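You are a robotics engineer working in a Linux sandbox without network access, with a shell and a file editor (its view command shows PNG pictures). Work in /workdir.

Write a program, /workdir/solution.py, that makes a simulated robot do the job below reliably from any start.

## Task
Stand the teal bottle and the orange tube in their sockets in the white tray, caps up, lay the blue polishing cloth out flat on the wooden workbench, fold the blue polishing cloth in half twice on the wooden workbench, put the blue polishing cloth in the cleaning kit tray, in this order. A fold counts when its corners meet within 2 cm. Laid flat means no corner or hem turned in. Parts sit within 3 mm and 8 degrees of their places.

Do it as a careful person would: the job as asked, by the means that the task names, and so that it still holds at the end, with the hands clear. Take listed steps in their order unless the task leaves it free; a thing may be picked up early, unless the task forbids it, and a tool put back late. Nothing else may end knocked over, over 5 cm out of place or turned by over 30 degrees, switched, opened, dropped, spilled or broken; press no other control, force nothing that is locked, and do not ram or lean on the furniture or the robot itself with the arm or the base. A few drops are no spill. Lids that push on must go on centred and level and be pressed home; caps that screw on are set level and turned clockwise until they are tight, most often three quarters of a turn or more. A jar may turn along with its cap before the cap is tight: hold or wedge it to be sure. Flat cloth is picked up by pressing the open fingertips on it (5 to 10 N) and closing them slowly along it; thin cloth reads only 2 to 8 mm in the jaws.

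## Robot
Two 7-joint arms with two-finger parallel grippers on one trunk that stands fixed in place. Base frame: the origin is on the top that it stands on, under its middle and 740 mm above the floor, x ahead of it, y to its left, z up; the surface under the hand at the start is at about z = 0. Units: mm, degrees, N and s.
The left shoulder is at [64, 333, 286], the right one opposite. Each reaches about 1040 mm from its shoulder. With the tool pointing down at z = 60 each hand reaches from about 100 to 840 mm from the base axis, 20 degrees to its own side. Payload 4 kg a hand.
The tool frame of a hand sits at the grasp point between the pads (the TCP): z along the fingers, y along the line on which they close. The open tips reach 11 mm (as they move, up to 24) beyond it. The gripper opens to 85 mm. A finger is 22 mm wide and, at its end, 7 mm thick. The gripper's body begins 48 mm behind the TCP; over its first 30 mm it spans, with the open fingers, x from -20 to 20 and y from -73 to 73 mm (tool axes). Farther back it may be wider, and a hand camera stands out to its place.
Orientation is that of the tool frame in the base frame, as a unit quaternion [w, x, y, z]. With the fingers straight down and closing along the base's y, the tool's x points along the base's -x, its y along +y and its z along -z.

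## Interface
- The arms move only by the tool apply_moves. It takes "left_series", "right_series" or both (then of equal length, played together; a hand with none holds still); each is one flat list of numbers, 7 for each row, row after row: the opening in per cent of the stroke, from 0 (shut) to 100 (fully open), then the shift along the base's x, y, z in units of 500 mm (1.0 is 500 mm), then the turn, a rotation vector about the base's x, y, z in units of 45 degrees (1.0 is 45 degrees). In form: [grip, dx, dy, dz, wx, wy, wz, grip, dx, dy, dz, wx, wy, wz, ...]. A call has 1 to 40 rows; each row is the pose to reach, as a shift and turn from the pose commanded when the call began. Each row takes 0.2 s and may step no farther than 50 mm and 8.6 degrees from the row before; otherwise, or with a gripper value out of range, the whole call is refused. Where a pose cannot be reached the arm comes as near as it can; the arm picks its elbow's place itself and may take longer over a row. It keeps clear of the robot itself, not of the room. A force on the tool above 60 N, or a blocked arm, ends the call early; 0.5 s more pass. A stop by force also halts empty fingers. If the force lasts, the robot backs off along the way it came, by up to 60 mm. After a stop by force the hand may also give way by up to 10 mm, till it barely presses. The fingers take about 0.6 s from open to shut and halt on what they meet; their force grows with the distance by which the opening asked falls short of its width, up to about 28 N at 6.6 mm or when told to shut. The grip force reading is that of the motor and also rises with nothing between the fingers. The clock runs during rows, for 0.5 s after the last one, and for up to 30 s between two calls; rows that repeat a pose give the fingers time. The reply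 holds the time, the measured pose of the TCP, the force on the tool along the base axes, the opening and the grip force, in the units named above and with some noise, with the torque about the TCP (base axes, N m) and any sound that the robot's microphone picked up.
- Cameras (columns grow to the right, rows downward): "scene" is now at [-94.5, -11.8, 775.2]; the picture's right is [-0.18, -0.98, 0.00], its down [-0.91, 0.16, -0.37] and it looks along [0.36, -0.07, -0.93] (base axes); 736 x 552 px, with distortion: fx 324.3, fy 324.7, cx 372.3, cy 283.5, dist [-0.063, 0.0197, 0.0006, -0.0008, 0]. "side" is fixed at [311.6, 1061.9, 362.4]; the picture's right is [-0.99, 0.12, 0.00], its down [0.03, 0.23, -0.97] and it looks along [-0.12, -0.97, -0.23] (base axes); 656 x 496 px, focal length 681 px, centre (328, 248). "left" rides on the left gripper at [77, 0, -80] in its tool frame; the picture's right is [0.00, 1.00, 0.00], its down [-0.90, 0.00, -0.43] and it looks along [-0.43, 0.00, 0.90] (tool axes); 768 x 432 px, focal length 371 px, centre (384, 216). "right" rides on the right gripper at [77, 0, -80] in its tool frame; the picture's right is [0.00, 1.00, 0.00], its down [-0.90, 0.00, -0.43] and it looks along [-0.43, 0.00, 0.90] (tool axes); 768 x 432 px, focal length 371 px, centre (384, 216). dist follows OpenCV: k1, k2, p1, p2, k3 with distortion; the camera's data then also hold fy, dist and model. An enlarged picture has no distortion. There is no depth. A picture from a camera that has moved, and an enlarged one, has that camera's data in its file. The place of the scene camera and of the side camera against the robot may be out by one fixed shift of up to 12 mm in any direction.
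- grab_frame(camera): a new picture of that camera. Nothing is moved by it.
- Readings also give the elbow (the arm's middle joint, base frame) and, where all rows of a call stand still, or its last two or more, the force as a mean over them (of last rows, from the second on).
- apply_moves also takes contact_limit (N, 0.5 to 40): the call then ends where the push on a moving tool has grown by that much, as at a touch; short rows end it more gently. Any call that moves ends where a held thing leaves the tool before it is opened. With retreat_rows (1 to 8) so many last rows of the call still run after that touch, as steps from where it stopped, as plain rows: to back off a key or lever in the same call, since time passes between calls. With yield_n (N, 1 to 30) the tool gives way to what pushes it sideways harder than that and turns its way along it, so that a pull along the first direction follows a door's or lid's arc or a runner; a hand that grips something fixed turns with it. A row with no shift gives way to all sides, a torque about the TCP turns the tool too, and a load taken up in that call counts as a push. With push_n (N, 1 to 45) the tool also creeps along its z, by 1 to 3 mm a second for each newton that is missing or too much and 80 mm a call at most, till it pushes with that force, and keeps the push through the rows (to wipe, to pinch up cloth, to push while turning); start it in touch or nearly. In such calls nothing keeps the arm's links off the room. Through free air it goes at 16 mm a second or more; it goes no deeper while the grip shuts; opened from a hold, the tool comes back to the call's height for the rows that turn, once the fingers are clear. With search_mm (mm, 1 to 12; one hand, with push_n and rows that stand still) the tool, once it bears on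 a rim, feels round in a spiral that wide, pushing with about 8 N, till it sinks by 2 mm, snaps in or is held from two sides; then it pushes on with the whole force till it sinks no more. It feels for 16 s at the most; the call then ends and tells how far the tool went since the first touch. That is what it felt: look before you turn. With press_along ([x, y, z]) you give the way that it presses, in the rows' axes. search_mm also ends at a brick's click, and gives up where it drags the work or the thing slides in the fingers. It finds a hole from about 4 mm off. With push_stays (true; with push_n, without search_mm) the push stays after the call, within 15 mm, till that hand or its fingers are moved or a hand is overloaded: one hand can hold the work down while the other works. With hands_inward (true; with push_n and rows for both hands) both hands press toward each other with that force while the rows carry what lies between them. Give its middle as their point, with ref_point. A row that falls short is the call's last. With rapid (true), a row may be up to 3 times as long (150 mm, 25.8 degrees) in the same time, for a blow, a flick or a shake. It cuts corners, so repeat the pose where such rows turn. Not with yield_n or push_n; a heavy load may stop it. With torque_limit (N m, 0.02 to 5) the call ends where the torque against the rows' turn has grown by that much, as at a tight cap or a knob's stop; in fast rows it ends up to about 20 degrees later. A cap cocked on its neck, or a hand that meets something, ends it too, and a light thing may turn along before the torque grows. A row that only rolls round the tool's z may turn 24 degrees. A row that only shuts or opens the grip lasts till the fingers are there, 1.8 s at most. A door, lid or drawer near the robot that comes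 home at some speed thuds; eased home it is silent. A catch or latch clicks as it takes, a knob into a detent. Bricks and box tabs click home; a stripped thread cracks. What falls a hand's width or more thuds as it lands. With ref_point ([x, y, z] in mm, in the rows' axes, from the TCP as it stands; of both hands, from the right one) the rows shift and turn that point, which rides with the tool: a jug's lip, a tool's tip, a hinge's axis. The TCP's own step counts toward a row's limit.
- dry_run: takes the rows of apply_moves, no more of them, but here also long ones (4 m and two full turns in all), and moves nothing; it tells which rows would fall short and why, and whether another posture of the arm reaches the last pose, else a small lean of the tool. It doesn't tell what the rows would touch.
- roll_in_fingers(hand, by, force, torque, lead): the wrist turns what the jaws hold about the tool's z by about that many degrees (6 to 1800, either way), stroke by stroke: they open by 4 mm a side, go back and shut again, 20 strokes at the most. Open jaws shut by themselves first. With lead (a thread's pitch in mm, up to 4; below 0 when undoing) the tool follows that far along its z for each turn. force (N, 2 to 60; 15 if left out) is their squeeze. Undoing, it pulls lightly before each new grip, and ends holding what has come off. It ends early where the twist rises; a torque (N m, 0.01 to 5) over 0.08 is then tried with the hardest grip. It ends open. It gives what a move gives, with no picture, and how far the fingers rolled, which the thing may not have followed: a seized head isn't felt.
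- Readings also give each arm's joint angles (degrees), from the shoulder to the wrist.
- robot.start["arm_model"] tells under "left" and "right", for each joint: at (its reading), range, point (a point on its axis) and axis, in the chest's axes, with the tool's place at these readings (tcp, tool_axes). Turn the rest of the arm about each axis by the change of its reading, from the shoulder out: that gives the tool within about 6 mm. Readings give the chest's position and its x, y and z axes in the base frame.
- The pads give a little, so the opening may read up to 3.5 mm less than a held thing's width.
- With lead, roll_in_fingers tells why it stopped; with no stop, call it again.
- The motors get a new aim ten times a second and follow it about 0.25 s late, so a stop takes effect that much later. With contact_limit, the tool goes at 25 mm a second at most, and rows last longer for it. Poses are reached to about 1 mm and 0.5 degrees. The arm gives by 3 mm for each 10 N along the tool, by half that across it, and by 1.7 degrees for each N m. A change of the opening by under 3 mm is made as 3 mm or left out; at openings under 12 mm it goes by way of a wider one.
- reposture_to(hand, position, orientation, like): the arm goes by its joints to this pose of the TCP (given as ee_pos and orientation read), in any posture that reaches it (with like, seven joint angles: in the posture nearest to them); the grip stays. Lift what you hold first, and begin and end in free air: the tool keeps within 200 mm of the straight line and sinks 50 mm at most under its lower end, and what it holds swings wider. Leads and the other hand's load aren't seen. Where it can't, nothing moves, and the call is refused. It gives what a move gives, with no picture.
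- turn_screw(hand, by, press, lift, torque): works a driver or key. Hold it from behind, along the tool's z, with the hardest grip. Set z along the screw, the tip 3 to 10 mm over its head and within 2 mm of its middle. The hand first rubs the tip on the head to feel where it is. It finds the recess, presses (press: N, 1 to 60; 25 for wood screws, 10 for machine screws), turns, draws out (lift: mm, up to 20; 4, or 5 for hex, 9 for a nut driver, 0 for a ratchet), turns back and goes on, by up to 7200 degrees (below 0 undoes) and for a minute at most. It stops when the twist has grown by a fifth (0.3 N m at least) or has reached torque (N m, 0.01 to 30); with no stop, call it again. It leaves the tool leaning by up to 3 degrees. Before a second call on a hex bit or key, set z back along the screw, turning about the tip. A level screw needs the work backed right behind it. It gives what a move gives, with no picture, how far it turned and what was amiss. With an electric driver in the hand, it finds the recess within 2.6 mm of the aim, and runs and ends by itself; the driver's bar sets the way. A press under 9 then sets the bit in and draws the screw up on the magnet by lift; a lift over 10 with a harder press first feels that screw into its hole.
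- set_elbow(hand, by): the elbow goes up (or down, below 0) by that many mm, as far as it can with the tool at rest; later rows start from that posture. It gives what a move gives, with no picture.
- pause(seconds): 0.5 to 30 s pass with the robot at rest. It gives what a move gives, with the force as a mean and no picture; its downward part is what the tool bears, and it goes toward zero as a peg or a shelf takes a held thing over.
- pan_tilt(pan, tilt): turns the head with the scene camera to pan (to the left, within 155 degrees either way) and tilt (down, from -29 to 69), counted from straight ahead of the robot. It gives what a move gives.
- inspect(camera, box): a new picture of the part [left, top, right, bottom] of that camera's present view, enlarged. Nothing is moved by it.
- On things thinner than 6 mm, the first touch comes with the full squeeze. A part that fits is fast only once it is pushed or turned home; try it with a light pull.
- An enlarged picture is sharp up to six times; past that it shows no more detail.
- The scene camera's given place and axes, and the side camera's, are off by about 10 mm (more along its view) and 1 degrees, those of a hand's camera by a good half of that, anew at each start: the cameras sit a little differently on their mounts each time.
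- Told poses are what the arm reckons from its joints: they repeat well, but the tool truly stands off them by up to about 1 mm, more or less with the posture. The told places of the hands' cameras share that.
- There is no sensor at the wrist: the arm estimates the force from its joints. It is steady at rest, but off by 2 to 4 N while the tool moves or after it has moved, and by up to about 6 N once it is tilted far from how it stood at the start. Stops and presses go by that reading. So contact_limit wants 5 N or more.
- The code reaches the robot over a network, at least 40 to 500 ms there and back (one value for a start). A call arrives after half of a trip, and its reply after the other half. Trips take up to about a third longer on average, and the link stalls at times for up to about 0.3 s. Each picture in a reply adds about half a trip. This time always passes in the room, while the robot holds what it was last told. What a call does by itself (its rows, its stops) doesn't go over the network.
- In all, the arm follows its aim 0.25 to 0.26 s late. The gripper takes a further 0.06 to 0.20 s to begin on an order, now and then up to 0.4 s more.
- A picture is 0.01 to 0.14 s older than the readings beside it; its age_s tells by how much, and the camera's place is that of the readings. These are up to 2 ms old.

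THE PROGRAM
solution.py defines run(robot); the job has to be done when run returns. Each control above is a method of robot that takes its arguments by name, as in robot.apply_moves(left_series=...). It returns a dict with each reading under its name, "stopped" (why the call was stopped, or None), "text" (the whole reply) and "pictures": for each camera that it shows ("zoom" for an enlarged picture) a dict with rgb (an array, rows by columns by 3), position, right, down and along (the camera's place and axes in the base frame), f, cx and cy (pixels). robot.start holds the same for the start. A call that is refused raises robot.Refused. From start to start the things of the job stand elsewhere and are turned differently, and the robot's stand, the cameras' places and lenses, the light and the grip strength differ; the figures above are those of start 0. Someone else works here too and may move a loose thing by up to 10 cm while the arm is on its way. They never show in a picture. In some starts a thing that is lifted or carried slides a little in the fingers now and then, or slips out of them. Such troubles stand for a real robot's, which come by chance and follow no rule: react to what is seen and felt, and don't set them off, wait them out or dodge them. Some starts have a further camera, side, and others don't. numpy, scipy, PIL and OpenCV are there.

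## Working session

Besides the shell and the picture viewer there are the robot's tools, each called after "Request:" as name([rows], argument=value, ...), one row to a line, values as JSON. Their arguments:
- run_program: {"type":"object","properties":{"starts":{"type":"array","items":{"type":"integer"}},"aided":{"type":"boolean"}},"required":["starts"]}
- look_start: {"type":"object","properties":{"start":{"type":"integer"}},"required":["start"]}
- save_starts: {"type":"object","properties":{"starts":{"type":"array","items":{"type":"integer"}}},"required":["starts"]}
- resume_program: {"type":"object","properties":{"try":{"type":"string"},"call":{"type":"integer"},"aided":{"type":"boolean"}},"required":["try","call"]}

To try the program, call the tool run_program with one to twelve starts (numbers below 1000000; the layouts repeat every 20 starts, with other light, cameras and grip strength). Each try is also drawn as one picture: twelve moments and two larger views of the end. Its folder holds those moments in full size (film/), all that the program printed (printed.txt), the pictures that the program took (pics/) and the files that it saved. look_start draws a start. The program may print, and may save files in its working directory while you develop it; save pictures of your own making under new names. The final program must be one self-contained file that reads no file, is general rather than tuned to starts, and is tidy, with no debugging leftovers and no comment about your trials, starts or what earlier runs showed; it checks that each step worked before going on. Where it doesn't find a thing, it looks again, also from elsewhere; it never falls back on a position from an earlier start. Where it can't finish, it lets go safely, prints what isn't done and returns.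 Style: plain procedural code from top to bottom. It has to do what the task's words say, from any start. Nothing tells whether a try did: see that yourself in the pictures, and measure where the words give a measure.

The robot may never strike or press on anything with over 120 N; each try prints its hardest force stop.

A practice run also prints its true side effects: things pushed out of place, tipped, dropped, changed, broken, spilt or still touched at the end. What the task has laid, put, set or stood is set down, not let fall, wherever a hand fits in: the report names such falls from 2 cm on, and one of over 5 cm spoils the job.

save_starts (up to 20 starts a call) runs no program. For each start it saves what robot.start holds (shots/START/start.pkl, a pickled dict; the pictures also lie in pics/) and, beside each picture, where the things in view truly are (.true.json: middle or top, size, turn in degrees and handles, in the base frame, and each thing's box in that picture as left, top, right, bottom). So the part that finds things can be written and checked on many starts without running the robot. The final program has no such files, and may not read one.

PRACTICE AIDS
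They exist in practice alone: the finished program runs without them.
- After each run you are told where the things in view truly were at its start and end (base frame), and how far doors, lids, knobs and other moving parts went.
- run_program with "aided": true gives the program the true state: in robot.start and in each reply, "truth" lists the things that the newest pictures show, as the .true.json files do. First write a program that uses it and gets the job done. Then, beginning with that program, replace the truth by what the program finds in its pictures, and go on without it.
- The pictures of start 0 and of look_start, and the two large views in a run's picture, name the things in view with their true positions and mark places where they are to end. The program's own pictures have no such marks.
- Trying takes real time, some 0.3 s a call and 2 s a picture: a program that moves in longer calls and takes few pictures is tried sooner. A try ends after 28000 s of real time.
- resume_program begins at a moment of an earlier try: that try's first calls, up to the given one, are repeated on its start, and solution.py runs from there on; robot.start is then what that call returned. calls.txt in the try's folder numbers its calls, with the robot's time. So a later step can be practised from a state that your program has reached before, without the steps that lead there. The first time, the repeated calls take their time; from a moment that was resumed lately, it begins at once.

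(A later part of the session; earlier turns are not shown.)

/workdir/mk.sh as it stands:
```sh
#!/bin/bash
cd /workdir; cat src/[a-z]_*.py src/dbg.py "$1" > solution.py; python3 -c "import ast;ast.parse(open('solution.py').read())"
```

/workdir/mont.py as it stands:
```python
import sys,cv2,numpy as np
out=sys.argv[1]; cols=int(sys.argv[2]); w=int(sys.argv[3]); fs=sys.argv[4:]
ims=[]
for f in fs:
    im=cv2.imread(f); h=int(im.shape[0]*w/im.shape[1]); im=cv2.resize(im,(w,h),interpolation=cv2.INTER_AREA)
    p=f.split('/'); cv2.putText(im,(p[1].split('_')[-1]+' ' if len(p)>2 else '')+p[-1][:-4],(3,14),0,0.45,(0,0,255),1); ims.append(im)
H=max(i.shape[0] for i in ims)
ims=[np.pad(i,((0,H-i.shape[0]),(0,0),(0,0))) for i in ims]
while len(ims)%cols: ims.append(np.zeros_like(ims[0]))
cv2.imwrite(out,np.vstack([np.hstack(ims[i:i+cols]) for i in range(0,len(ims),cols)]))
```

```bash
cd /workdir; cat src/d_cloth.py
```

```text
# -------------------------------------------------------- seeing the cloth

def see_cloth(view, z=2.0):
    """The outline of the cloth."""
    rgb, cells = overhead(view, view["position"] + 400 * view["axes"][:, 2], 450, z, 1.0)
    found = patches(morph(coloured(rgb, "blue"), cv2.MORPH_OPEN, 3), 4000)
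    if not found:
        return None
    contour = max(cv2.findContours(found[0].astype(np.uint8), cv2.RETR_EXTERNAL, cv2.CHAIN_APPROX_NONE)[0], key=len)
    return cells[contour[:, 0, 1], contour[:, 0, 0]]


def see_wall(view):
    """Notes where the bench ends at the wall, if the picture shows it."""
    rgb, cells = overhead(view, (720, view["position"][1] + 120), 120, 0, 2.0)
    wood = np.nonzero(coloured(rgb, "wood").mean(1) > 0.5)[0]
    if len(wood) > 10 and wood[-1] < len(rgb) - 15 and rgb[wood[-1] + 12].any(1).mean() > 0.8:
        state["wall"] = cells[wood[-1], 0, 0]


def overview(place):
    """Parks the left hand and sees the cloth's outline from above with the right one."""
    others = [(420, 60), (420, -130), (420, 200), (300, 60)]
    for _ in range(7):
        place = np.clip(place, (280, -330), (520, 200))
        p, r = viewpoint(at(place - 48 * LEFT, 0), -90, -36, 400)
        travel({"right": [leg("right", p, r, STROKE)],
                "left": [leg("left", [330, max(370, place[1] + 300), 180], attitude(20), STROKE)]})
        view = look()
        see_wall(view)
        outline = see_cloth(view)
        if outline is None and not others:
            break
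        middle = others.pop(0) if outline is None else np.clip(rectangle(outline)[0], (280, -330), (520, 200))
        if outline is not None and np.linalg.norm(middle - place) < 55:
            return outline
        place = middle
    raise Trouble("the cloth was not found")


def fit_line(points):
    """A point and the direction of the line through these points, and their scatter about it."""
    middle = points.mean(0)
    _, spread, axes = np.linalg.svd(points - middle, full_matrices=False)
    return middle, axes[0], spread[-1] / np.sqrt(len(points))


def meeting(a, b):
    return a[0] + a[1] * np.linalg.lstsq(np.c_[a[1], -b[1]], b[0] - a[0], rcond=None)[0][0]


def quadrilateral(outline):
    """Where the outline's four sides meet: far left, near left, near right and far right."""
    middle, axis, _, _ = rectangle(outline)
    lines = []
    for angle in wrap(heading(axis), 90) + np.arange(4) * 90:
        out, along = (outline - middle) @ toward(angle), (outline - middle) @ toward(angle + 90)
        side = outline[(out > 0) & (np.abs(along) < 0.75 * along.max())]
        lines.append(fit_line(side if len(side) > 5 else outline[out > 0]))
    return np.array([meeting(lines[i], lines[(i + 1) % 4]) for i in range(4)])


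def outermost(outline, guess, a, b):
    """The corner of the tightest right angle, open against a and b, round the outline near the guess."""
    distances = np.linalg.norm(outline - guess, axis=1)
    near = outline[distances < distances.min() + 30]
    return np.linalg.solve([a, b], [np.percentile(near @ a, 95), np.percentile(near @ b, 95)])


def free_corners(outline):
    """The sharp right angles of an outline, best first: their flaw, tip and heading into the cloth."""
    found = []
    for i, point in enumerate(outline):
        edges = [fit_line(outline[(i + way * np.arange(3, 28)) % len(outline)]) for way in (1, -1)]
        a, b = (edge[1] * np.sign(edge[1] @ (edge[0] - point)) for edge in edges)
        if abs(a @ b) < 0.6:
            tip, inward = meeting(*edges), unit(a + b)
            if depth_in(outline, tip + 15 * inward) > 0:
                flaw = edges[0][2] + edges[1][2] + 4 * abs(a @ b) + np.linalg.norm(tip - point) / 3
                found.append((flaw, tip, heading(inward)))
    corners = []
    for corner in sorted(found, key=lambda corner: corner[0]):
        if all(np.linalg.norm(corner[1] - other[1]) > 40 for other in corners):
            corners.append(corner)
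    return corners


def shape_of(outline):
    """What the outline shows: the cloth "flat", in "half", in "quarters" or "crumpled"."""
    corners = quadrilateral(outline)
    sides = np.linalg.norm(corners - np.roll(corners, 1, 0), axis=1) / CLOTH
    missing = max(np.linalg.norm(outline - corner, axis=1).min() for corner in corners)
    print('shape', np.round(sides * CLOTH), round(missing), 'wall', round(state["wall"])) #DBG
    whole, halved = np.abs(sides - 1) < 0.09, np.abs(sides - 0.49) < 0.11
    if np.all(np.abs(sides - 1) < 0.05) and missing < 24:
        return "flat"
    if whole[::2].all() and halved[1::2].all() and missing < 25:
        return "half"
    if halved.all() and missing < 30:
        return "quarters"
    return "crumpled"


def unmoved(outline, spot):
    """Whether the right camera still finds the cloth's outline round this spot where it was."""
    rgb, cells = overhead(look(), spot, 42, 3, 3.0)
    depth = np.array([depth_in(outline, cell) for cell in cells.reshape(-1, 2)])
    wrong = np.where(depth > 0, coloured(rgb, "wood").ravel(), coloured(rgb, "blue").ravel())
    print('  unmoved %.3f' % np.mean(wrong & (np.abs(depth) > 8))) #DBG
    return np.mean(wrong & (np.abs(depth) > 8)) < 0.06


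# ------------------------------------------------------- handling the cloth

def hover(outline, tips, axes, widths):
    """Brings the open hands over their spots and makes sure that the cloth is still under them."""
    travel({hand: [tip_leg(hand, at(tips[hand], 60), axes[hand], widths[hand])] for hand in tips})
    if "right" in tips and not unmoved(outline, tips["right"][:2]):
        raise Trouble("the cloth has been moved")


def gather(rows, push):
    """Plays rows that close pressed fingers on the cloth. A pleat that gives way between them is no slip."""
    try:
        play(rows, push_n=push)
    except Slip:
        play({hand: [(*pose(hand), 0)] * 3 for hand in rows}, push_n=push)


def pinch(outline, spots, axes, width, push):
    """Presses the open fingertips on the cloth and closes them evenly along it."""
    hover(outline, spots, axes, dict.fromkeys(spots, width))
    hands = list(spots)
    for width in (width, width + 6):
        travel({hand: [tip_leg(hand, at(spots[hand], z), axes[hand], width) for z in (14, 7)] for hand in hands})
        openings = [width] * 4 + [0.7 * width, 0.4 * width] + [0] * 3
        gather({hand: [(*pose(hand), opening) for opening in openings] for hand in hands}, push)
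        hands = [hand for hand in hands if not holding(hand)]
        if not hands:
            return
        print('missed', hands) #DBG
        travel({hand: [tip_leg(hand, at(spots[hand], 25), axes[hand], width)] for hand in hands})
    raise Trouble("the fingers took up no cloth")


def nip(outline, edges, inward, depths, axes, push, roll, thickness):
    """Takes up all layers at an edge: one finger stays on the cloth, the other rolls in from the bare bench."""
    def place(hand, opening):
        r = tipped(axes[hand], -inward, np.degrees(np.arctan2(roll, max(opening, 14) + 7)))
        outward = unit(np.cross(r[:, 2], np.cross(at(-inward, 0), r[:, 2])))
        return at(edges[hand] + depths[hand] * inward, 0) + outward * opening / 2, r

    widths = {hand: depths[hand] + 7 + roll for hand in edges}
    first = {hand: place(hand, widths[hand]) for hand in edges}
    hover(outline, {hand: first[hand][0] for hand in edges}, {hand: first[hand][1] for hand in edges}, widths)
    travel({hand: [tip_leg(hand, first[hand][0] + (9 + roll / 2) * UP, first[hand][1])] for hand in edges})
    asked = [1, 1, 1, 1, 0.8, 0.6, 0.4, 0.24, 0, 0, 0]
    reached = [1, 1, 1, 0.8, 0.6, 0.4, 0.24, 0.1, 0.1, 0.1, 0.1]
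    rows = {hand: [] for hand in edges}
    for hand in edges:
        origin = pose(hand)[0] + 14 * first[hand][1][:, 2] - first[hand][0]
        for share, lagging in zip(asked, reached):
            tip, r = place(hand, lagging * widths[hand])
            rows[hand].append((origin + tip - 14 * r[:, 2], r, share * widths[hand]))
    gather(rows, push)
    print('held', [gap(hand) for hand in edges]) #DBG
    for _ in range(3):
        # A hem caught crosswise keeps the pads apart; it works itself upright when they bite again.
        wedged = [hand for hand in edges if gap(hand) > thickness]
        if wedged:
            gather({hand: [tip_leg(hand, tip_of(hand), pose(hand)[1], opening) for opening in (20, 20, 20, 0, 0, 0)]
                    for hand in wedged}, push / 2)
            print('chewed', [gap(hand) for hand in edges]) #DBG
    if not all(holding(hand) for hand in edges):
        raise Trouble("the fingers took up no cloth")


def let_go(axes, way, opening):
    """Opens the fingers on the laid cloth and draws them out of it."""
    set_fingers(axes, opening)
    travel({hand: [leg(hand, pose(hand)[0] - 30 * pose(hand)[1][:, 2] + at(8 * way, 0)),
                   leg(hand, at(pose(hand)[0][:2] + 25 * way, 110), axes[hand])] for hand in axes})


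def smooth(ends, axes, way, floor=0.0):
    """Strokes the top layers out to these ends: one finger holds them while the other opens away from it."""
    def stroke(hand, short, z, opening):
        return tip_leg(hand, at(ends[hand] - short * way, floor + z), tipped(axes[hand], way, -4), opening)

    pin, short = V['pin'], V['pinat']
    travel({hand: [stroke(hand, short, 60, 14), stroke(hand, short, 12, 14), stroke(hand, short, pin + 0.5, 14)] for hand in ends}, 160.0)
    dbg_report('pinned') #DBG
    play({hand: [stroke(hand, short + 7 - opening / 2, pin + opening / 29, opening) for opening in np.linspace(14, 84, 9)]
          for hand in ends})
    travel({hand: [stroke(hand, short - 35, 50, 84), stroke(hand, 10, 55, 0)] for hand in ends})
    dbg_report('opened') #DBG
    r = tipped(axes["right"], way, 15)
    travel({"right": [tip_leg("right", at(ends["right"] - 4 * way, floor + z), r, 0) for z in (35, 2, 2, 2, 2, 55)]}, 100.0)


def work_middle():
    """The line on the bench, beside the tray, along which the cloth is worked."""
    return float(np.clip(state["tray"]["middle"][1] + 420, 20, 45))


def spread(outline):
    """Lifts the cloth by two corners, lets it hang out and lays it by drawing it forward over the bench."""
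    corners = free_corners(outline)
    print('  corners', [(round(f, 1), *np.round(p), round(b)) for f, p, b in corners[:4]]) #DBG
    pairs = [dict(left=a, right=b) for a in corners for b in corners
             if a[1][1] > b[1][1] and 130 < np.linalg.norm(a[1] - b[1]) < 1.05 * CLOTH]
    if pairs:
        chosen = min(pairs, key=lambda pair: sum(flaw - tip[0] / 100 for flaw, tip, _ in pair.values()))
    else:
        tip = outline[outline[:, 0].argmax()]
        chosen = dict(right=corners[0] if corners else (0, tip, heading(outline.mean(0) - tip)))
    spots, first, last = {}, {}, {}
    for hand, (_, tip, inward) in chosen.items():
        inward += V['twist'][hand] #DBG
        spots[hand] = tip + 7 * toward(inward)
        yaw = SIDE[hand] * (wrap(SIDE[hand] * inward + 90 - 20, 180) + 20)
        first[hand] = attitude(yaw)
        last[hand] = attitude(yaw + wrap(-SIDE[hand] * 45 - yaw, 180))
    pinch(outline, spots, first, 54, 8)
    middle, half = work_middle(), CLOTH / 2 - 20

    def hold(hand, x, z, tilt, slant=0.0):
        across, sag = half * toward(slant)
        tip = [x, middle + SIDE[hand] * across, z - 2 * sag * (hand == "right")]
        return tip_leg(hand, tip, turn([0.3 * slant, 0, 0]) @ tipped(last[hand], AHEAD, tilt))

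    travel({hand: [leg(hand, at(pose(hand)[0], 110)), hold(hand, 320, 200, 20), hold(hand, 200, 282, 38)]
            for hand in spots}, 150.0)
    # Hanging askew for a moment takes some of the skew out of the weave.
    travel({hand: [hold(hand, 200, 312, 45, V['slant'])] * V['dwell'] + [hold(hand, 200, 282, 38)] for hand in spots}, 150.0)
    path = ((295, 238, 26), (470, 62, 8), (525, 28, V['tilt'] / 2), (545, 26, V['tilt']))
    travel({hand: [hold(hand, *point) for point in path] for hand in spots}, 130.0)
    set_fingers(spots, 40)
    travel({hand: [leg(hand, at(pose(hand)[0], 80))] for hand in spots})
    return np.array([425, middle])


def fold_once(outline):
    """Lifts the flat cloth by the ends of its middle line, so that it hangs in half, and lays it toward the robot."""
    far_left, near_left, near_right, far_right = quadrilateral(outline)
    across, ahead = unit(near_left - near_right), unit(far_left - near_left + far_right - near_right)
    near_left, near_right = outermost(outline, near_left, -ahead, across), outermost(outline, near_right, -ahead, -across)
    print('  near', I(near_left), I(near_right)) #DBG
    across = unit(near_left - near_right)
    middle = (near_left + near_right) / 2 + CLOTH / 2 * ahead
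    spots = {hand: middle + SIDE[hand] * (CLOTH / 2 - V['i1']) * across for hand in HANDS}
    pinch(outline, spots, {hand: attitude(heading(across) - 90 + SIDE[hand] * 90) for hand in HANDS}, V['w1'], 9)
    more = 12
    dbg_pinched() #DBG
    axes = {hand: attitude(SIDE[hand] * 90) for hand in HANDS}
    crease = np.array([360.0, work_middle()])

    def hold(hand, short, z, tilt):
        tip = crease + (short - more) * AHEAD + SIDE[hand] * (CLOTH / 2 - V['i1']) * LEFT
        return tip_leg(hand, at(tip, z + more * min(z, 120) / 120), tipped(axes[hand], -AHEAD, tilt))

    travel({hand: [tip_leg(hand, at(tip_of(hand), 137 + more), pose(hand)[1]), hold(hand, 207 + more, 132, 18)] for hand in HANDS}, 140.0)
    path = ((97 + more, 98, 18), (47 + more / 2, 58, 15), (15, 24, 15), (0, 7, 15))
    travel({hand: [hold(hand, *point) for point in path] for hand in HANDS}, 110.0)
    dbg_report('half held') #DBG
    let_go(axes, -AHEAD / 2, 30)
    return crease + 58 * AHEAD


def fold_again(outline):
    """Takes the strip's left end at both its corners, turns it over onto the right end and smooths it."""
    far_left, near_left, near_right, far_right = quadrilateral(outline)
    way = unit(far_right - far_left)
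    out = toward(heading(way) + 90)
    axes = {"right": attitude(heading(out) - 180, 2), "left": attitude(heading(out), 8)}
    edges = {"right": outermost(outline, far_left, -way, out) - V['side'] * out}
    apart = max(92.0, (edges["right"] - near_left) @ out - 20)
    edges["left"] = near_left + ((edges["right"] - near_left) @ out - apart) * out
    ends = {"right": outermost(outline, far_right, way, out) - (V['side'] - V['outw']) * out - V['short'] * way}
    ends["left"] = near_right + ((ends["right"] - near_right) @ out - apart) * out
    print('  apart %d' % apart) #DBG
    depths = {"right": V['depth'], "left": 41}
    travel({"right": [leg("right", at(edges["right"] + 220 * way, 170), attitude(-150))],
            "left": [leg("left", at(edges["left"] - 100 * way - 25 * out, 150), attitude(10))]})
    nip(outline, edges, way, depths, axes, 9, 1.5, 5.5)
    dbg_report('nipped') #DBG

    def hold(hand, share, z, turned):
        first, last = edges[hand] + (depths[hand] - 2) * way, ends[hand] - {"right": 41, "left": 38}[hand] * way
        r = tipped(axes[hand], way, turned * {"right": 55, "left": 31}[hand])
        return tip_leg(hand, at(first + share * (last - first), z), r)

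    path = ((0.04, 30, 0), (0.2, 68, 0.1), (0.45, 84, 0.45), (0.7, 72, 0.8), (0.9, 42, 0.93), (1, 21, 1))
    travel({hand: [hold(hand, *point) for point in path] for hand in HANDS}, 125.0)
    dbg_report('laid') #DBG
    set_fingers(HANDS, 24)
    travel({hand: [leg(hand, pose(hand)[0] + at(25 * way, 6)), leg(hand, pose(hand)[0] + at(45 * way, 30)),
                   tip_leg(hand, at(ends[hand] - 40 * way, 70), axes[hand])] for hand in HANDS}, 110.0)
    dbg_report('released') #DBG
    smooth({"right": ends["right"] + 2 * out, "left": ends["left"] + 4 * out}, axes, way)
    travel({"left": [leg("left", at(ends["left"] - 340 * way - 20 * out, 150), attitude(20), STROKE)],
            "right": [leg("right", at(ends["right"], 170), attitude(-140), STROKE)]})
    return ends["right"] - 70 * way - 50 * out


def put_away(outline):
    """Pinches up all layers along the last crease, carries the cloth hanging and lays it out in the tray."""
    far_left, near_left, _, _ = quadrilateral(outline)
    out = unit(far_left - near_left)
    lead, way = toward(heading(out) + 90), state["tray"]["axis"]
    far, near = outermost(outline, far_left, lead, out), outermost(outline, near_left, lead, -out)
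    apart, width = max(98.0, (far - near) @ out - 48), V['w']
    spots, first, last, ends = {}, {}, {}, {}
    for hand in HANDS:
        spot = (far + near) / 2 - SIDE[hand] * apart / 2 * out
        beside = outline[(np.abs((outline - spot) @ out) < 14) & ((outline - spot) @ lead > -40)]
        spots[hand] = spot + lead * (np.median(beside @ lead) - spot @ lead - width / 2 - V['rim'])
        first[hand], last[hand] = (attitude(heading(v) - 180 + SIDE[hand] * 90, 4) for v in (lead, way))
        ends[hand] = compartment() + V['end'] * way + SIDE[hand] * apart / 2 * toward(heading(way) + 90)
    tail = CLOTH / 2 - width - V['rim'] + 5

    def lift(hand, back, z, tilt):
        return tip_leg(hand, at(spots[hand] - back * lead, z), tipped(first[hand], lead, tilt), 0)

    def hold(hand, short, z, tilt, opening=0):
        return tip_leg(hand, at(ends[hand] - short * way, FLOOR + z), tipped(last[hand], way, tilt), opening)

    tilt, back = V['lt'], V['back']
    carry = {hand: [lift(hand, 8, 35, tilt / 4), lift(hand, 45, 110, tilt), lift(hand, 70, 145, tilt),
                    hold(hand, back, 145, tilt)] for hand in HANDS}
    path = ((back, tail + 25, tilt), (back - 40, tail - 4, tilt), (back / 3, 0.55 * tail, tilt / 2), (8, 20, 0), (0, 7, 1))
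    lay = {hand: [hold(hand, *point) for point in path] for hand in HANDS}
    swing({"right": leg("right", at(spots["right"] - 110 * lead, 170), attitude(-150), width),
           "left": leg("left", at(spots["left"] + 120 * lead - 25 * out, 150), attitude(10), width)})
    pinch(outline, spots, first, width, V['push'])
    print('held', [gap(hand) for hand in HANDS]) #DBG
    dbg_report('Tpinched') #DBG
    travel(carry, 130.0)
    dbg_report('Thang') #DBG
    travel(lay, 80.0)
    dbg_report('Tlaid') #DBG
    play({hand: [hold(hand, opening / 2, 7, 1, opening) for opening in np.r_[0, 0, 0, np.linspace(13, V['spread'], 8)]]
          for hand in HANDS}, push_n=V['push2'])
    travel({hand: [hold(hand, V['spread'] / 2, 40, 1, V['spread'])] for hand in HANDS})
    dbg_report('Tspread') #DBG
    travel({hand: [hold(hand, V['in2'] + 22, z, 1, 44) for z in (40, 36, 8)] for hand in HANDS}, 120.0)
    play({hand: [hold(hand, V['in2'] + opening / 2, 8, 1, opening) for opening in np.r_[44, 44, 44, np.linspace(44, 85, 6)]]
          for hand in HANDS}, push_n=V['push2'])
    travel({hand: [hold(hand, 42, 40, 3, STROKE), hold(hand, 20, 130, 10, STROKE)] for hand in HANDS}, 150.0)
    travel({"left": [leg("left", [300, 100, 170], attitude(20), STROKE)]})
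    return compartment()
```

```bash
cd /workdir; ls runs | tail -30; cat t/plan.py; ls shots
```

```text
041_start48
041_start49
041_start52
041_start55
041_start56
041_start57
042_start41
042_start42
042_start45
042_start46
042_start48
042_start49
042_start50
042_start51
042_start52
042_start56
042_start57
042_start58
043_start41
043_start42
043_start45
043_start46
043_start48
043_start49
043_start50
043_start51
043_start52
043_start56
043_start57
043_start58
import sys,pickle
# plan.py testfile 'dict literal start->variant' : builds solution.py with a start table
plan=eval(sys.argv[2]); tab={}
for k in plan:
    s=pickle.load(open(f'/workdir/shots/{k}/start.pkl','rb')); tab[k]=[*s['left_ee_pos'],*s['right_ee_pos']]
src=open(sys.argv[1]).read()+f"\nPLAN = {plan!r}\nTABLE = {tab!r}\n"
open('/tmp/plan_test.py','w').write(src)
import subprocess; subprocess.run(['/workdir/mk.sh','/tmp/plan_test.py']); print(list(plan))
0
1
10
11
12
13
14
15
16
17
18
19
2
24
27
3
4
41
42
43
45
46
48
49
5
50
51
52
53
54
55
56
57
58
59
6
7
77
8
9
```

```bash
cd /workdir
cp -r src src_043; for d in runs/043_*; do echo "== $d"; grep -E '^(V|quarters|T|held|in tray|reach|shape|True|False|TROUBLE)' $d/log.txt | tail -12; done
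```

```text
== runs/043_start41
shape [297. 148. 290. 147.] 7 wall 742
held [3.0, 5.3]
shape [153. 150. 148. 146.] 4 wall 742
quarters x 5 0 2 1 y 6 0 -7 5 z 14 1 2 12 = 13 / 17 t118
held [11.0, 11.8]
Tpinched x 8 0 0 -1 y 22 0 -6 11 z 15 1 2 15 = 29 / 31 t138
Thang x -4 0 -8 -41 y -63 0 13 -52 z 98 9 8 57 = 76 / 117 t146
Tlaid x 3 0 -7 -41 y 20 0 12 -15 z 20 6 6 28 = 56 / 56 t150
Tspread x 3 0 -9 -35 y 3 0 11 -31 z 20 9 5 33 = 50 / 56 t154
reach 108
False
in tray x 3 0 -10 -33 y -9 0 10 -32 z 22 7 5 38 = 47 / 58 t170
== runs/043_start42
held [3.2, 2.7]
shape [148. 146. 149. 154.] 11 wall 742
quarters x 6 0 -1 7 y -9 0 -8 -7 z 13 1 1 11 = 10 / 16 t150
held [4.1, 10.5]
Tpinched x 3 0 -1 -2 y 1 0 -7 -3 z 13 1 2 15 = 8 / 14 t165
Thang x 28 0 14 14 y -7 0 -2 -7 z 92 50 69 77 = 28 / 50 t174
Tlaid x 26 0 14 13 y 36 0 18 24 z 15 6 6 16 = 44 / 45 t179
Tspread x 21 0 13 13 y 19 0 17 19 z 15 5 5 15 = 28 / 30 t184
reach 88
shape [144. 144. 147. 152.] 13 wall 742
True
in tray x 17 0 11 13 y 13 0 15 14 z 15 5 5 13 = 21 / 23 t199
== runs/043_start45
held [2.8, 4.4]
shape [153. 147. 148. 149.] 8 wall 744
quarters x 2 0 -3 1 y 1 0 -8 1 z 15 1 1 7 = 10 / 17 t130
held [4.8, 10.4]
Tpinched x 5 0 -5 1 y 10 0 -9 5 z 20 1 1 9 = 21 / 28 t146
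Thang x 17 0 -3 3 y -28 0 -15 -22 z 95 68 70 83 = 32 / 42 t154
Tlaid x 30 0 10 16 y 10 0 -15 -5 z 20 5 5 14 = 32 / 35 t158
Tspread x 22 0 10 16 y -6 0 -16 -8 z 19 5 5 11 = 22 / 26 t162
reach 85
shape [142. 145. 118. 154.] 9 wall 744
True
in tray x 21 0 10 16 y -7 0 -16 -8 z 20 5 5 11 = 22 / 26 t175
== runs/043_start46
held [2.9, 4.3]
shape [156. 149. 143. 144.] 5 wall 746
quarters x -5 0 -1 -6 y -4 0 -10 -6 z 12 1 1 5 = 10 / 13 t145
held [4.8, 10.8]
Tpinched x -4 0 -1 -10 y 10 0 -10 -6 z 15 1 1 8 = 20 / 24 t163
Thang x 37 0 6 19 y -8 0 -9 -11 z 97 54 57 82 = 37 / 57 t173
Tlaid x 38 0 12 21 y 23 0 -16 7 z 14 5 5 12 = 46 / 47 t177
Tspread x 27 0 14 20 y 8 0 -17 4 z 17 5 5 9 = 28 / 30 t182
reach 94
shape [141. 149. 128. 147.] 9 wall 746
True
in tray x 25 0 13 18 y 5 0 -17 2 z 18 5 5 10 = 25 / 28 t197
== runs/043_start48
held [6.9, 8.2]
shape [151. 147. 151. 147.] 6 wall 746
quarters x 0 0 -1 -5 y -7 0 -9 -8 z 12 1 4 11 = 9 / 13 t136
held [4.3, 6.3]
Tpinched x -1 0 -1 -11 y 5 0 -7 -4 z 11 1 5 12 = 13 / 16 t149
Thang x 47 0 41 34 y -31 0 -17 -27 z 62 14 41 47 = 56 / 73 t156
Tlaid x 49 0 49 39 y 1 0 -10 -8 z 15 5 5 15 = 50 / 50 t160
Tspread x 39 0 47 37 y -17 0 -9 -12 z 16 5 5 12 = 47 / 47 t164
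reach 78
shape [134. 148. 150. 152.] 6 wall 746
True
in tray x 41 0 47 38 y -15 0 -7 -11 z 16 5 5 12 = 47 / 47 t176
== runs/043_start49
held [2.8, 3.2]
shape [153. 148. 148. 146.] 5 wall 744
quarters x -2 0 -2 -4 y -5 0 -8 -10 z 14 1 4 4 = 10 / 14 t137
held [4.0, 7.6]
Tpinched x -6 0 -3 -10 y 1 0 -7 -7 z 14 1 5 5 = 12 / 14 t155
Thang x 52 0 47 38 y -52 0 -41 -45 z 66 5 40 46 = 73 / 95 t161
Tlaid x 63 0 63 53 y -28 0 -43 -44 z 19 5 5 13 = 76 / 76 t165
Tspread x 68 0 66 62 y -33 0 -43 -46 z 20 5 5 10 = 78 / 78 t170
reach 86
shape [111. 156. 155. 139.] 8 wall 744
True
in tray x 68 0 67 64 y -42 0 -43 -47 z 22 5 5 9 = 79 / 81 t185
== runs/043_start50
held [6.8, 6.0]
shape [149. 147. 148. 148.] 7 wall 744
quarters x -10 0 0 -7 y -14 0 -8 -14 z 10 1 2 11 = 17 / 19 t141
held [4.0, 6.8]
Tpinched x -10 0 -2 -8 y -7 0 -7 -6 z 12 1 3 12 = 12 / 16 t159
Thang x -10 0 2 -9 y -32 0 -10 -30 z 65 59 58 64 = 33 / 34 t166
Tlaid x -14 0 -1 -11 y -5 0 -4 -3 z 16 5 5 16 = 14 / 18 t170
Tspread x -12 0 -2 -11 y -6 0 -4 -4 z 18 5 5 14 = 13 / 18 t174
reach 77
shape [145. 142. 146. 151.] 6 wall 744
True
in tray x -10 0 -1 -9 y -7 0 -4 -4 z 18 5 5 14 = 12 / 17 t188
== runs/043_start51
shape [294. 145. 288. 147.] 8 wall 742
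held [4.0, 7.2]
shape [148. 146. 149. 150.] 4 wall 742
quarters x -8 0 0 -3 y -13 0 -5 -13 z 13 1 1 12 = 15 / 19 t147
held [10.3, 1.9]
Tpinched x 1 0 -2 -5 y 10 0 -6 -7 z 15 1 1 14 = 18 / 21 t159
Thang x 9 0 -18 -58 y -82 0 14 -74 z 67 5 7 10 = 99 / 116 t167
Tlaid x 11 0 -20 -47 y -30 0 12 -82 z 28 5 5 19 = 97 / 98 t170
Tspread x 22 0 -23 -18 y -35 0 6 -97 z 31 5 5 13 = 103 / 103 t174
reach 127
False
in tray x 23 0 -23 -15 y -37 0 7 -81 z 24 5 5 8 = 88 / 88 t187
== runs/043_start52
V {'w': 70, 'rim': 4, 'spread': 44, 'in2': 8, 'end': 66, 'back': 135}
shape [285. 287. 288. 293.] 8 wall 746
shape [300. 145. 288. 148.] 8 wall 746
held [2.4, 10.8]
shape [147. 147. 151. 146.] 3 wall 746
quarters x -1 0 0 -1 y -2 0 -8 -8 z 10 1 1 8 = 8 / 10 t143
held [7.3, 10.3]
Tpinched x -1 0 0 -2 y 1 0 -8 -8 z 10 1 1 9 = 9 / 12 t156
Thang x 10 0 4 1 y -32 0 -17 -27 z 81 60 57 60 = 33 / 39 t164
Tlaid x 6 0 0 -2 y 14 0 -5 -4 z 15 5 5 14 = 19 / 22 t167
TROUBLE stopped in row 1 (left hand): the held thing left the tool; the commanded pose is now the measured one
== runs/043_start56
held [2.8, 2.4]
shape [157. 148. 146. 147.] 5 wall 742
quarters x 1 0 0 -4 y 1 0 -8 -7 z 14 1 1 7 = 9 / 15 t133
held [4.1, 10.4]
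Tpinched x 2 0 0 -3 y 5 0 -8 -6 z 18 1 1 10 = 13 / 21 t149
Thang x 10 0 7 -2 y -30 0 -12 -22 z 86 55 59 63 = 31 / 44 t159
Tlaid x 8 0 6 -2 y 18 0 1 1 z 20 5 5 15 = 19 / 24 t163
Tspread x 6 0 6 -2 y 16 0 2 0 z 19 5 5 14 = 17 / 22 t168
reach 84
shape [150. 145. 140. 149.] 6 wall 742
True
in tray x 9 0 6 -1 y 14 0 2 0 z 19 5 5 13 = 17 / 21 t182
== runs/043_start57
held [6.3, 10.5]
shape [152. 146. 145. 148.] 7 wall 694
quarters x 5 0 -1 -2 y -3 0 -10 -8 z 13 1 1 8 = 10 / 15 t147
held [8.8, 6.7]
Tpinched x 4 0 -1 -4 y 13 0 -8 -6 z 18 1 1 10 = 21 / 27 t164
Thang x 8 0 -1 -7 y -19 0 -9 -17 z 101 78 80 84 = 20 / 30 t172
Tlaid x 9 0 2 -3 y 16 0 0 1 z 17 5 5 13 = 19 / 21 t176
Tspread x 12 0 2 -1 y 15 0 1 1 z 15 5 5 13 = 19 / 21 t180
reach 84
shape [144. 143. 139. 147.] 5 wall 694
True
in tray x 7 0 2 0 y 3 0 1 0 z 17 5 5 11 = 7 / 14 t194
== runs/043_start58
held [4.1, 3.0]
shape [153. 149. 148. 146.] 6 wall 744
quarters x 1 0 -2 -7 y -7 0 -9 -10 z 13 1 1 11 = 12 / 15 t146
held [4.1, 6.3]
Tpinched x 2 0 -2 -7 y 4 0 -8 -5 z 14 1 1 11 = 12 / 18 t160
Thang x 6 0 5 -4 y -40 0 -22 -37 z 77 61 59 64 = 40 / 43 t170
Tlaid x 4 0 1 -6 y 13 0 -1 2 z 18 5 5 17 = 14 / 19 t174
Tspread x 6 0 1 -5 y 11 0 -2 2 z 18 5 5 16 = 14 / 19 t178
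reach 85
shape [143. 143. 141. 159.] 16 wall 744
True
in tray x 15 0 2 1 y 14 0 -2 -1 z 18 5 5 16 = 20 / 24 t190
```

```bash
cd /workdir; for d in runs/043_*; do echo "$d $(grep -E '^V' $d/log.txt)"; done; ls runs/043_start56 runs/043_start56/pics; grep -n "" runs/043_start56/log.txt | tail -45
```

```text
runs/043_start41 V {}
runs/043_start42 V {}
runs/043_start45 V {}
runs/043_start46 V {}
runs/043_start48 V {'w': 44, 'rim': 14, 'spread': 70, 'back': 130, 'lt': 15}
runs/043_start49 V {'w': 44, 'rim': 14, 'spread': 70, 'back': 130, 'lt': 15}
runs/043_start50 V {'w': 44, 'rim': 14, 'spread': 70, 'back': 130, 'lt': 15}
runs/043_start51 V {'w': 44, 'rim': 14, 'spread': 70, 'back': 130, 'lt': 15}
runs/043_start52 V {'w': 70, 'rim': 4, 'spread': 44, 'in2': 8, 'end': 66, 'back': 135}
runs/043_start56 V {'w': 70, 'rim': 4, 'spread': 44, 'in2': 8, 'end': 66, 'back': 135}
runs/043_start57 V {'end': 64}
runs/043_start58 V {'w': 70, 'rim': 4, 'spread': 44, 'in2': 8, 'end': 66, 'back': 135}
runs/043_start56:
calls.txt
film
film.png
log.txt
pics
printed.txt
solution.py

runs/043_start56/pics:
000_left.json
000_left.png
000_right.json
000_right.png
000_scene.json
000_scene.png
000_side.json
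000_side.png
016_right.json
016_right.png
019_right.json
019_right.png
039_right.json
039_right.png
041_right.json
041_right.png
045_right.json
045_right.png
057_right.json
057_right.png
063_right.json
063_right.png
081_right.json
081_right.png
086_right.json
086_right.png
090_right.json
090_right.png
097_right.json
097_right.png
099_right.json
099_right.png
103_right.json
103_right.png
110_right.json
110_right.png
99:  t140 r p[ 473 -120  170] g70.0 F[ 0 -2  1] el496 l p[331 101 150] g70.0 F[2 0 2] el456 
100:  t142 l p[363 -18  76] g70.0 F[1 1 0] el408 r p[467 -12  78] g70.0 F[0 0 0] el444 
101:  PART teal m [468.0, -234.0, 16.0] -92.0 90
102:  PART orange [330.0, -205.0, 9.0] 0.0 89
103:  TRUTH [[486, -116, 14], [485, -117, 1], [485, -125, 1], [481, -124, 7]] open 0.27 top 20.0
104:  unmoved 0.000
105:  t144 l p[363 -18  23] g70.0 F[0 0 2] el371 r p[466 -10  22] g70.0 F[ 0 -1  1] el414 
106:  t149 l p[364 -18  26] g4.1 F[ 3  1 11] el378 r p[468 -10  28] g10.4 F[ 0 -2 12] el420 
107:held [4.1, 10.4]
108:  PART teal m [468.0, -234.0, 16.0] -92.0 90
109:  PART orange [330.0, -205.0, 9.0] 0.0 89
110:  TRUTH [[489, -83, 18], [487, -88, 1], [487, -96, 1], [484, -94, 10]] open 0.17 top 33.0
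111:Tpinched x 2 0 0 -3 y 5 0 -8 -6 z 18 1 1 10 = 13 / 21 t149
112:  t152 l p[ 360 -103  162] g4.1 F[4 1 0] el431 r p[464 -97 162] g6.9 F[-2  0  0] el506 
113:  elbow right -50 6 13
114:  t155 l p[ 327 -246  169] g4.1 F[4 2 0] el424 r p[ 432 -244  170] g6.4 F[-4  0 -1] el538 
115:  elbow right -50 7 7
116:  t159 l p[ 287 -413  171] g4.1 F[3 0 1] el398 r p[ 392 -414  171] g6.9 F[-4  0  1] el518 
117:  PART teal m [468.0, -234.0, 16.0] -92.0 90
118:  PART orange [330.0, -205.0, 9.0] 0.0 89
119:  TRUTH [[410, -454, 86], [400, -424, 55], [407, -436, 59], [398, -446, 63]] open 0.09 top 178.0
120:Thang x 10 0 7 -2 y -30 0 -12 -22 z 86 55 59 63 = 31 / 44 t159
121:  t163 l p[ 288 -286   36] g4.1 F[4 0 0] el350 r p[ 393 -285   35] g6.4 F[-2 -1  1] el400 
122:  PART teal m [468.0, -234.0, 16.0] -92.0 90
123:  PART orange [330.0, -205.0, 9.0] 0.0 89
124:  TRUTH [[412, -355, 20], [404, -373, 5], [410, -372, 5], [402, -372, 15]] open 0.18 top 41.0
125:Tlaid x 8 0 6 -2 y 18 0 1 1 z 20 5 5 15 = 19 / 24 t163
126:  t167 l p[ 287 -309   28] g42.0 F[1 1 7] el344 r p[ 393 -308   27] g44.8 F[1 0 6] el399 
127:  t168 l p[ 288 -306   61] g44.8 F[ 1  0 -1] el364 r p[ 391 -307   64] g44.0 F[ 1 -2 -2] el423 
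128:  PART teal m [468.0, -234.0, 16.0] -92.0 90
129:  PART orange [330.0, -205.0, 9.0] 0.0 89
130:  TRUTH [[414, -391, 19], [408, -407, 5], [414, -405, 5], [406, -407, 14]] open 0.24 top 30.0
131:Tspread x 6 0 6 -2 y 16 0 2 0 z 19 5 5 14 = 17 / 22 t168
132:  t171 l p[ 288 -315   35] g44.8 F[ 0 -1  0] el349 r p[ 393 -316   34] g44.0 F[1 0 0] el403 
133:  t174 l p[ 289 -337   19] g85.3 F[1 2 6] el334 r p[ 391 -337   19] g85.3 F[2 0 2] el392 
134:  t176 l p[ 288 -304  141] g84.8 F[ 2 -1  1] el420 r p[ 392 -303  144] g85.3 F[-1  1 -1] el500 
135:  t179 l p[299 100 170] g85.3 F[2 0 0] el493 
136:  t182 r p[ 339 -386  195] g85.3 F[ 2 -2  1] el316 
137:  PART teal m [468.0, -234.0, 16.0] -92.0 90
138:  PART orange [330.0, -205.0, 9.0] 0.0 89
139:  TRUTH [[418, -400, 19], [409, -414, 5], [415, -412, 5], [408, -414, 13]] open 0.26 top 28.0
140:reach 84
141:shape [150. 145. 140. 149.] 6 wall 742
142:True
143:in tray x 9 0 6 -1 y 14 0 2 0 z 19 5 5 13 = 17 / 21 t182
```

```bash
cd /workdir; python3 mont.py v/a.png 3 640 runs/043_start56/pics/081_right.png runs/043_start56/pics/090_right.png runs/043_start56/pics/099_right.png runs/043_start56/pics/103_right.png runs/043_start56/pics/110_right.png runs/043_start56/film/$(ls runs/043_start56/film | tail -1); ls runs/043_start56/film
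```

```text
00_0s.png
01_14s.png
02_31s.png
03_47s.png
04_58s.png
05_76s.png
06_87s.png
07_108s.png
08_123s.png
09_138s.png
10_169s.png
11_183s.png
```

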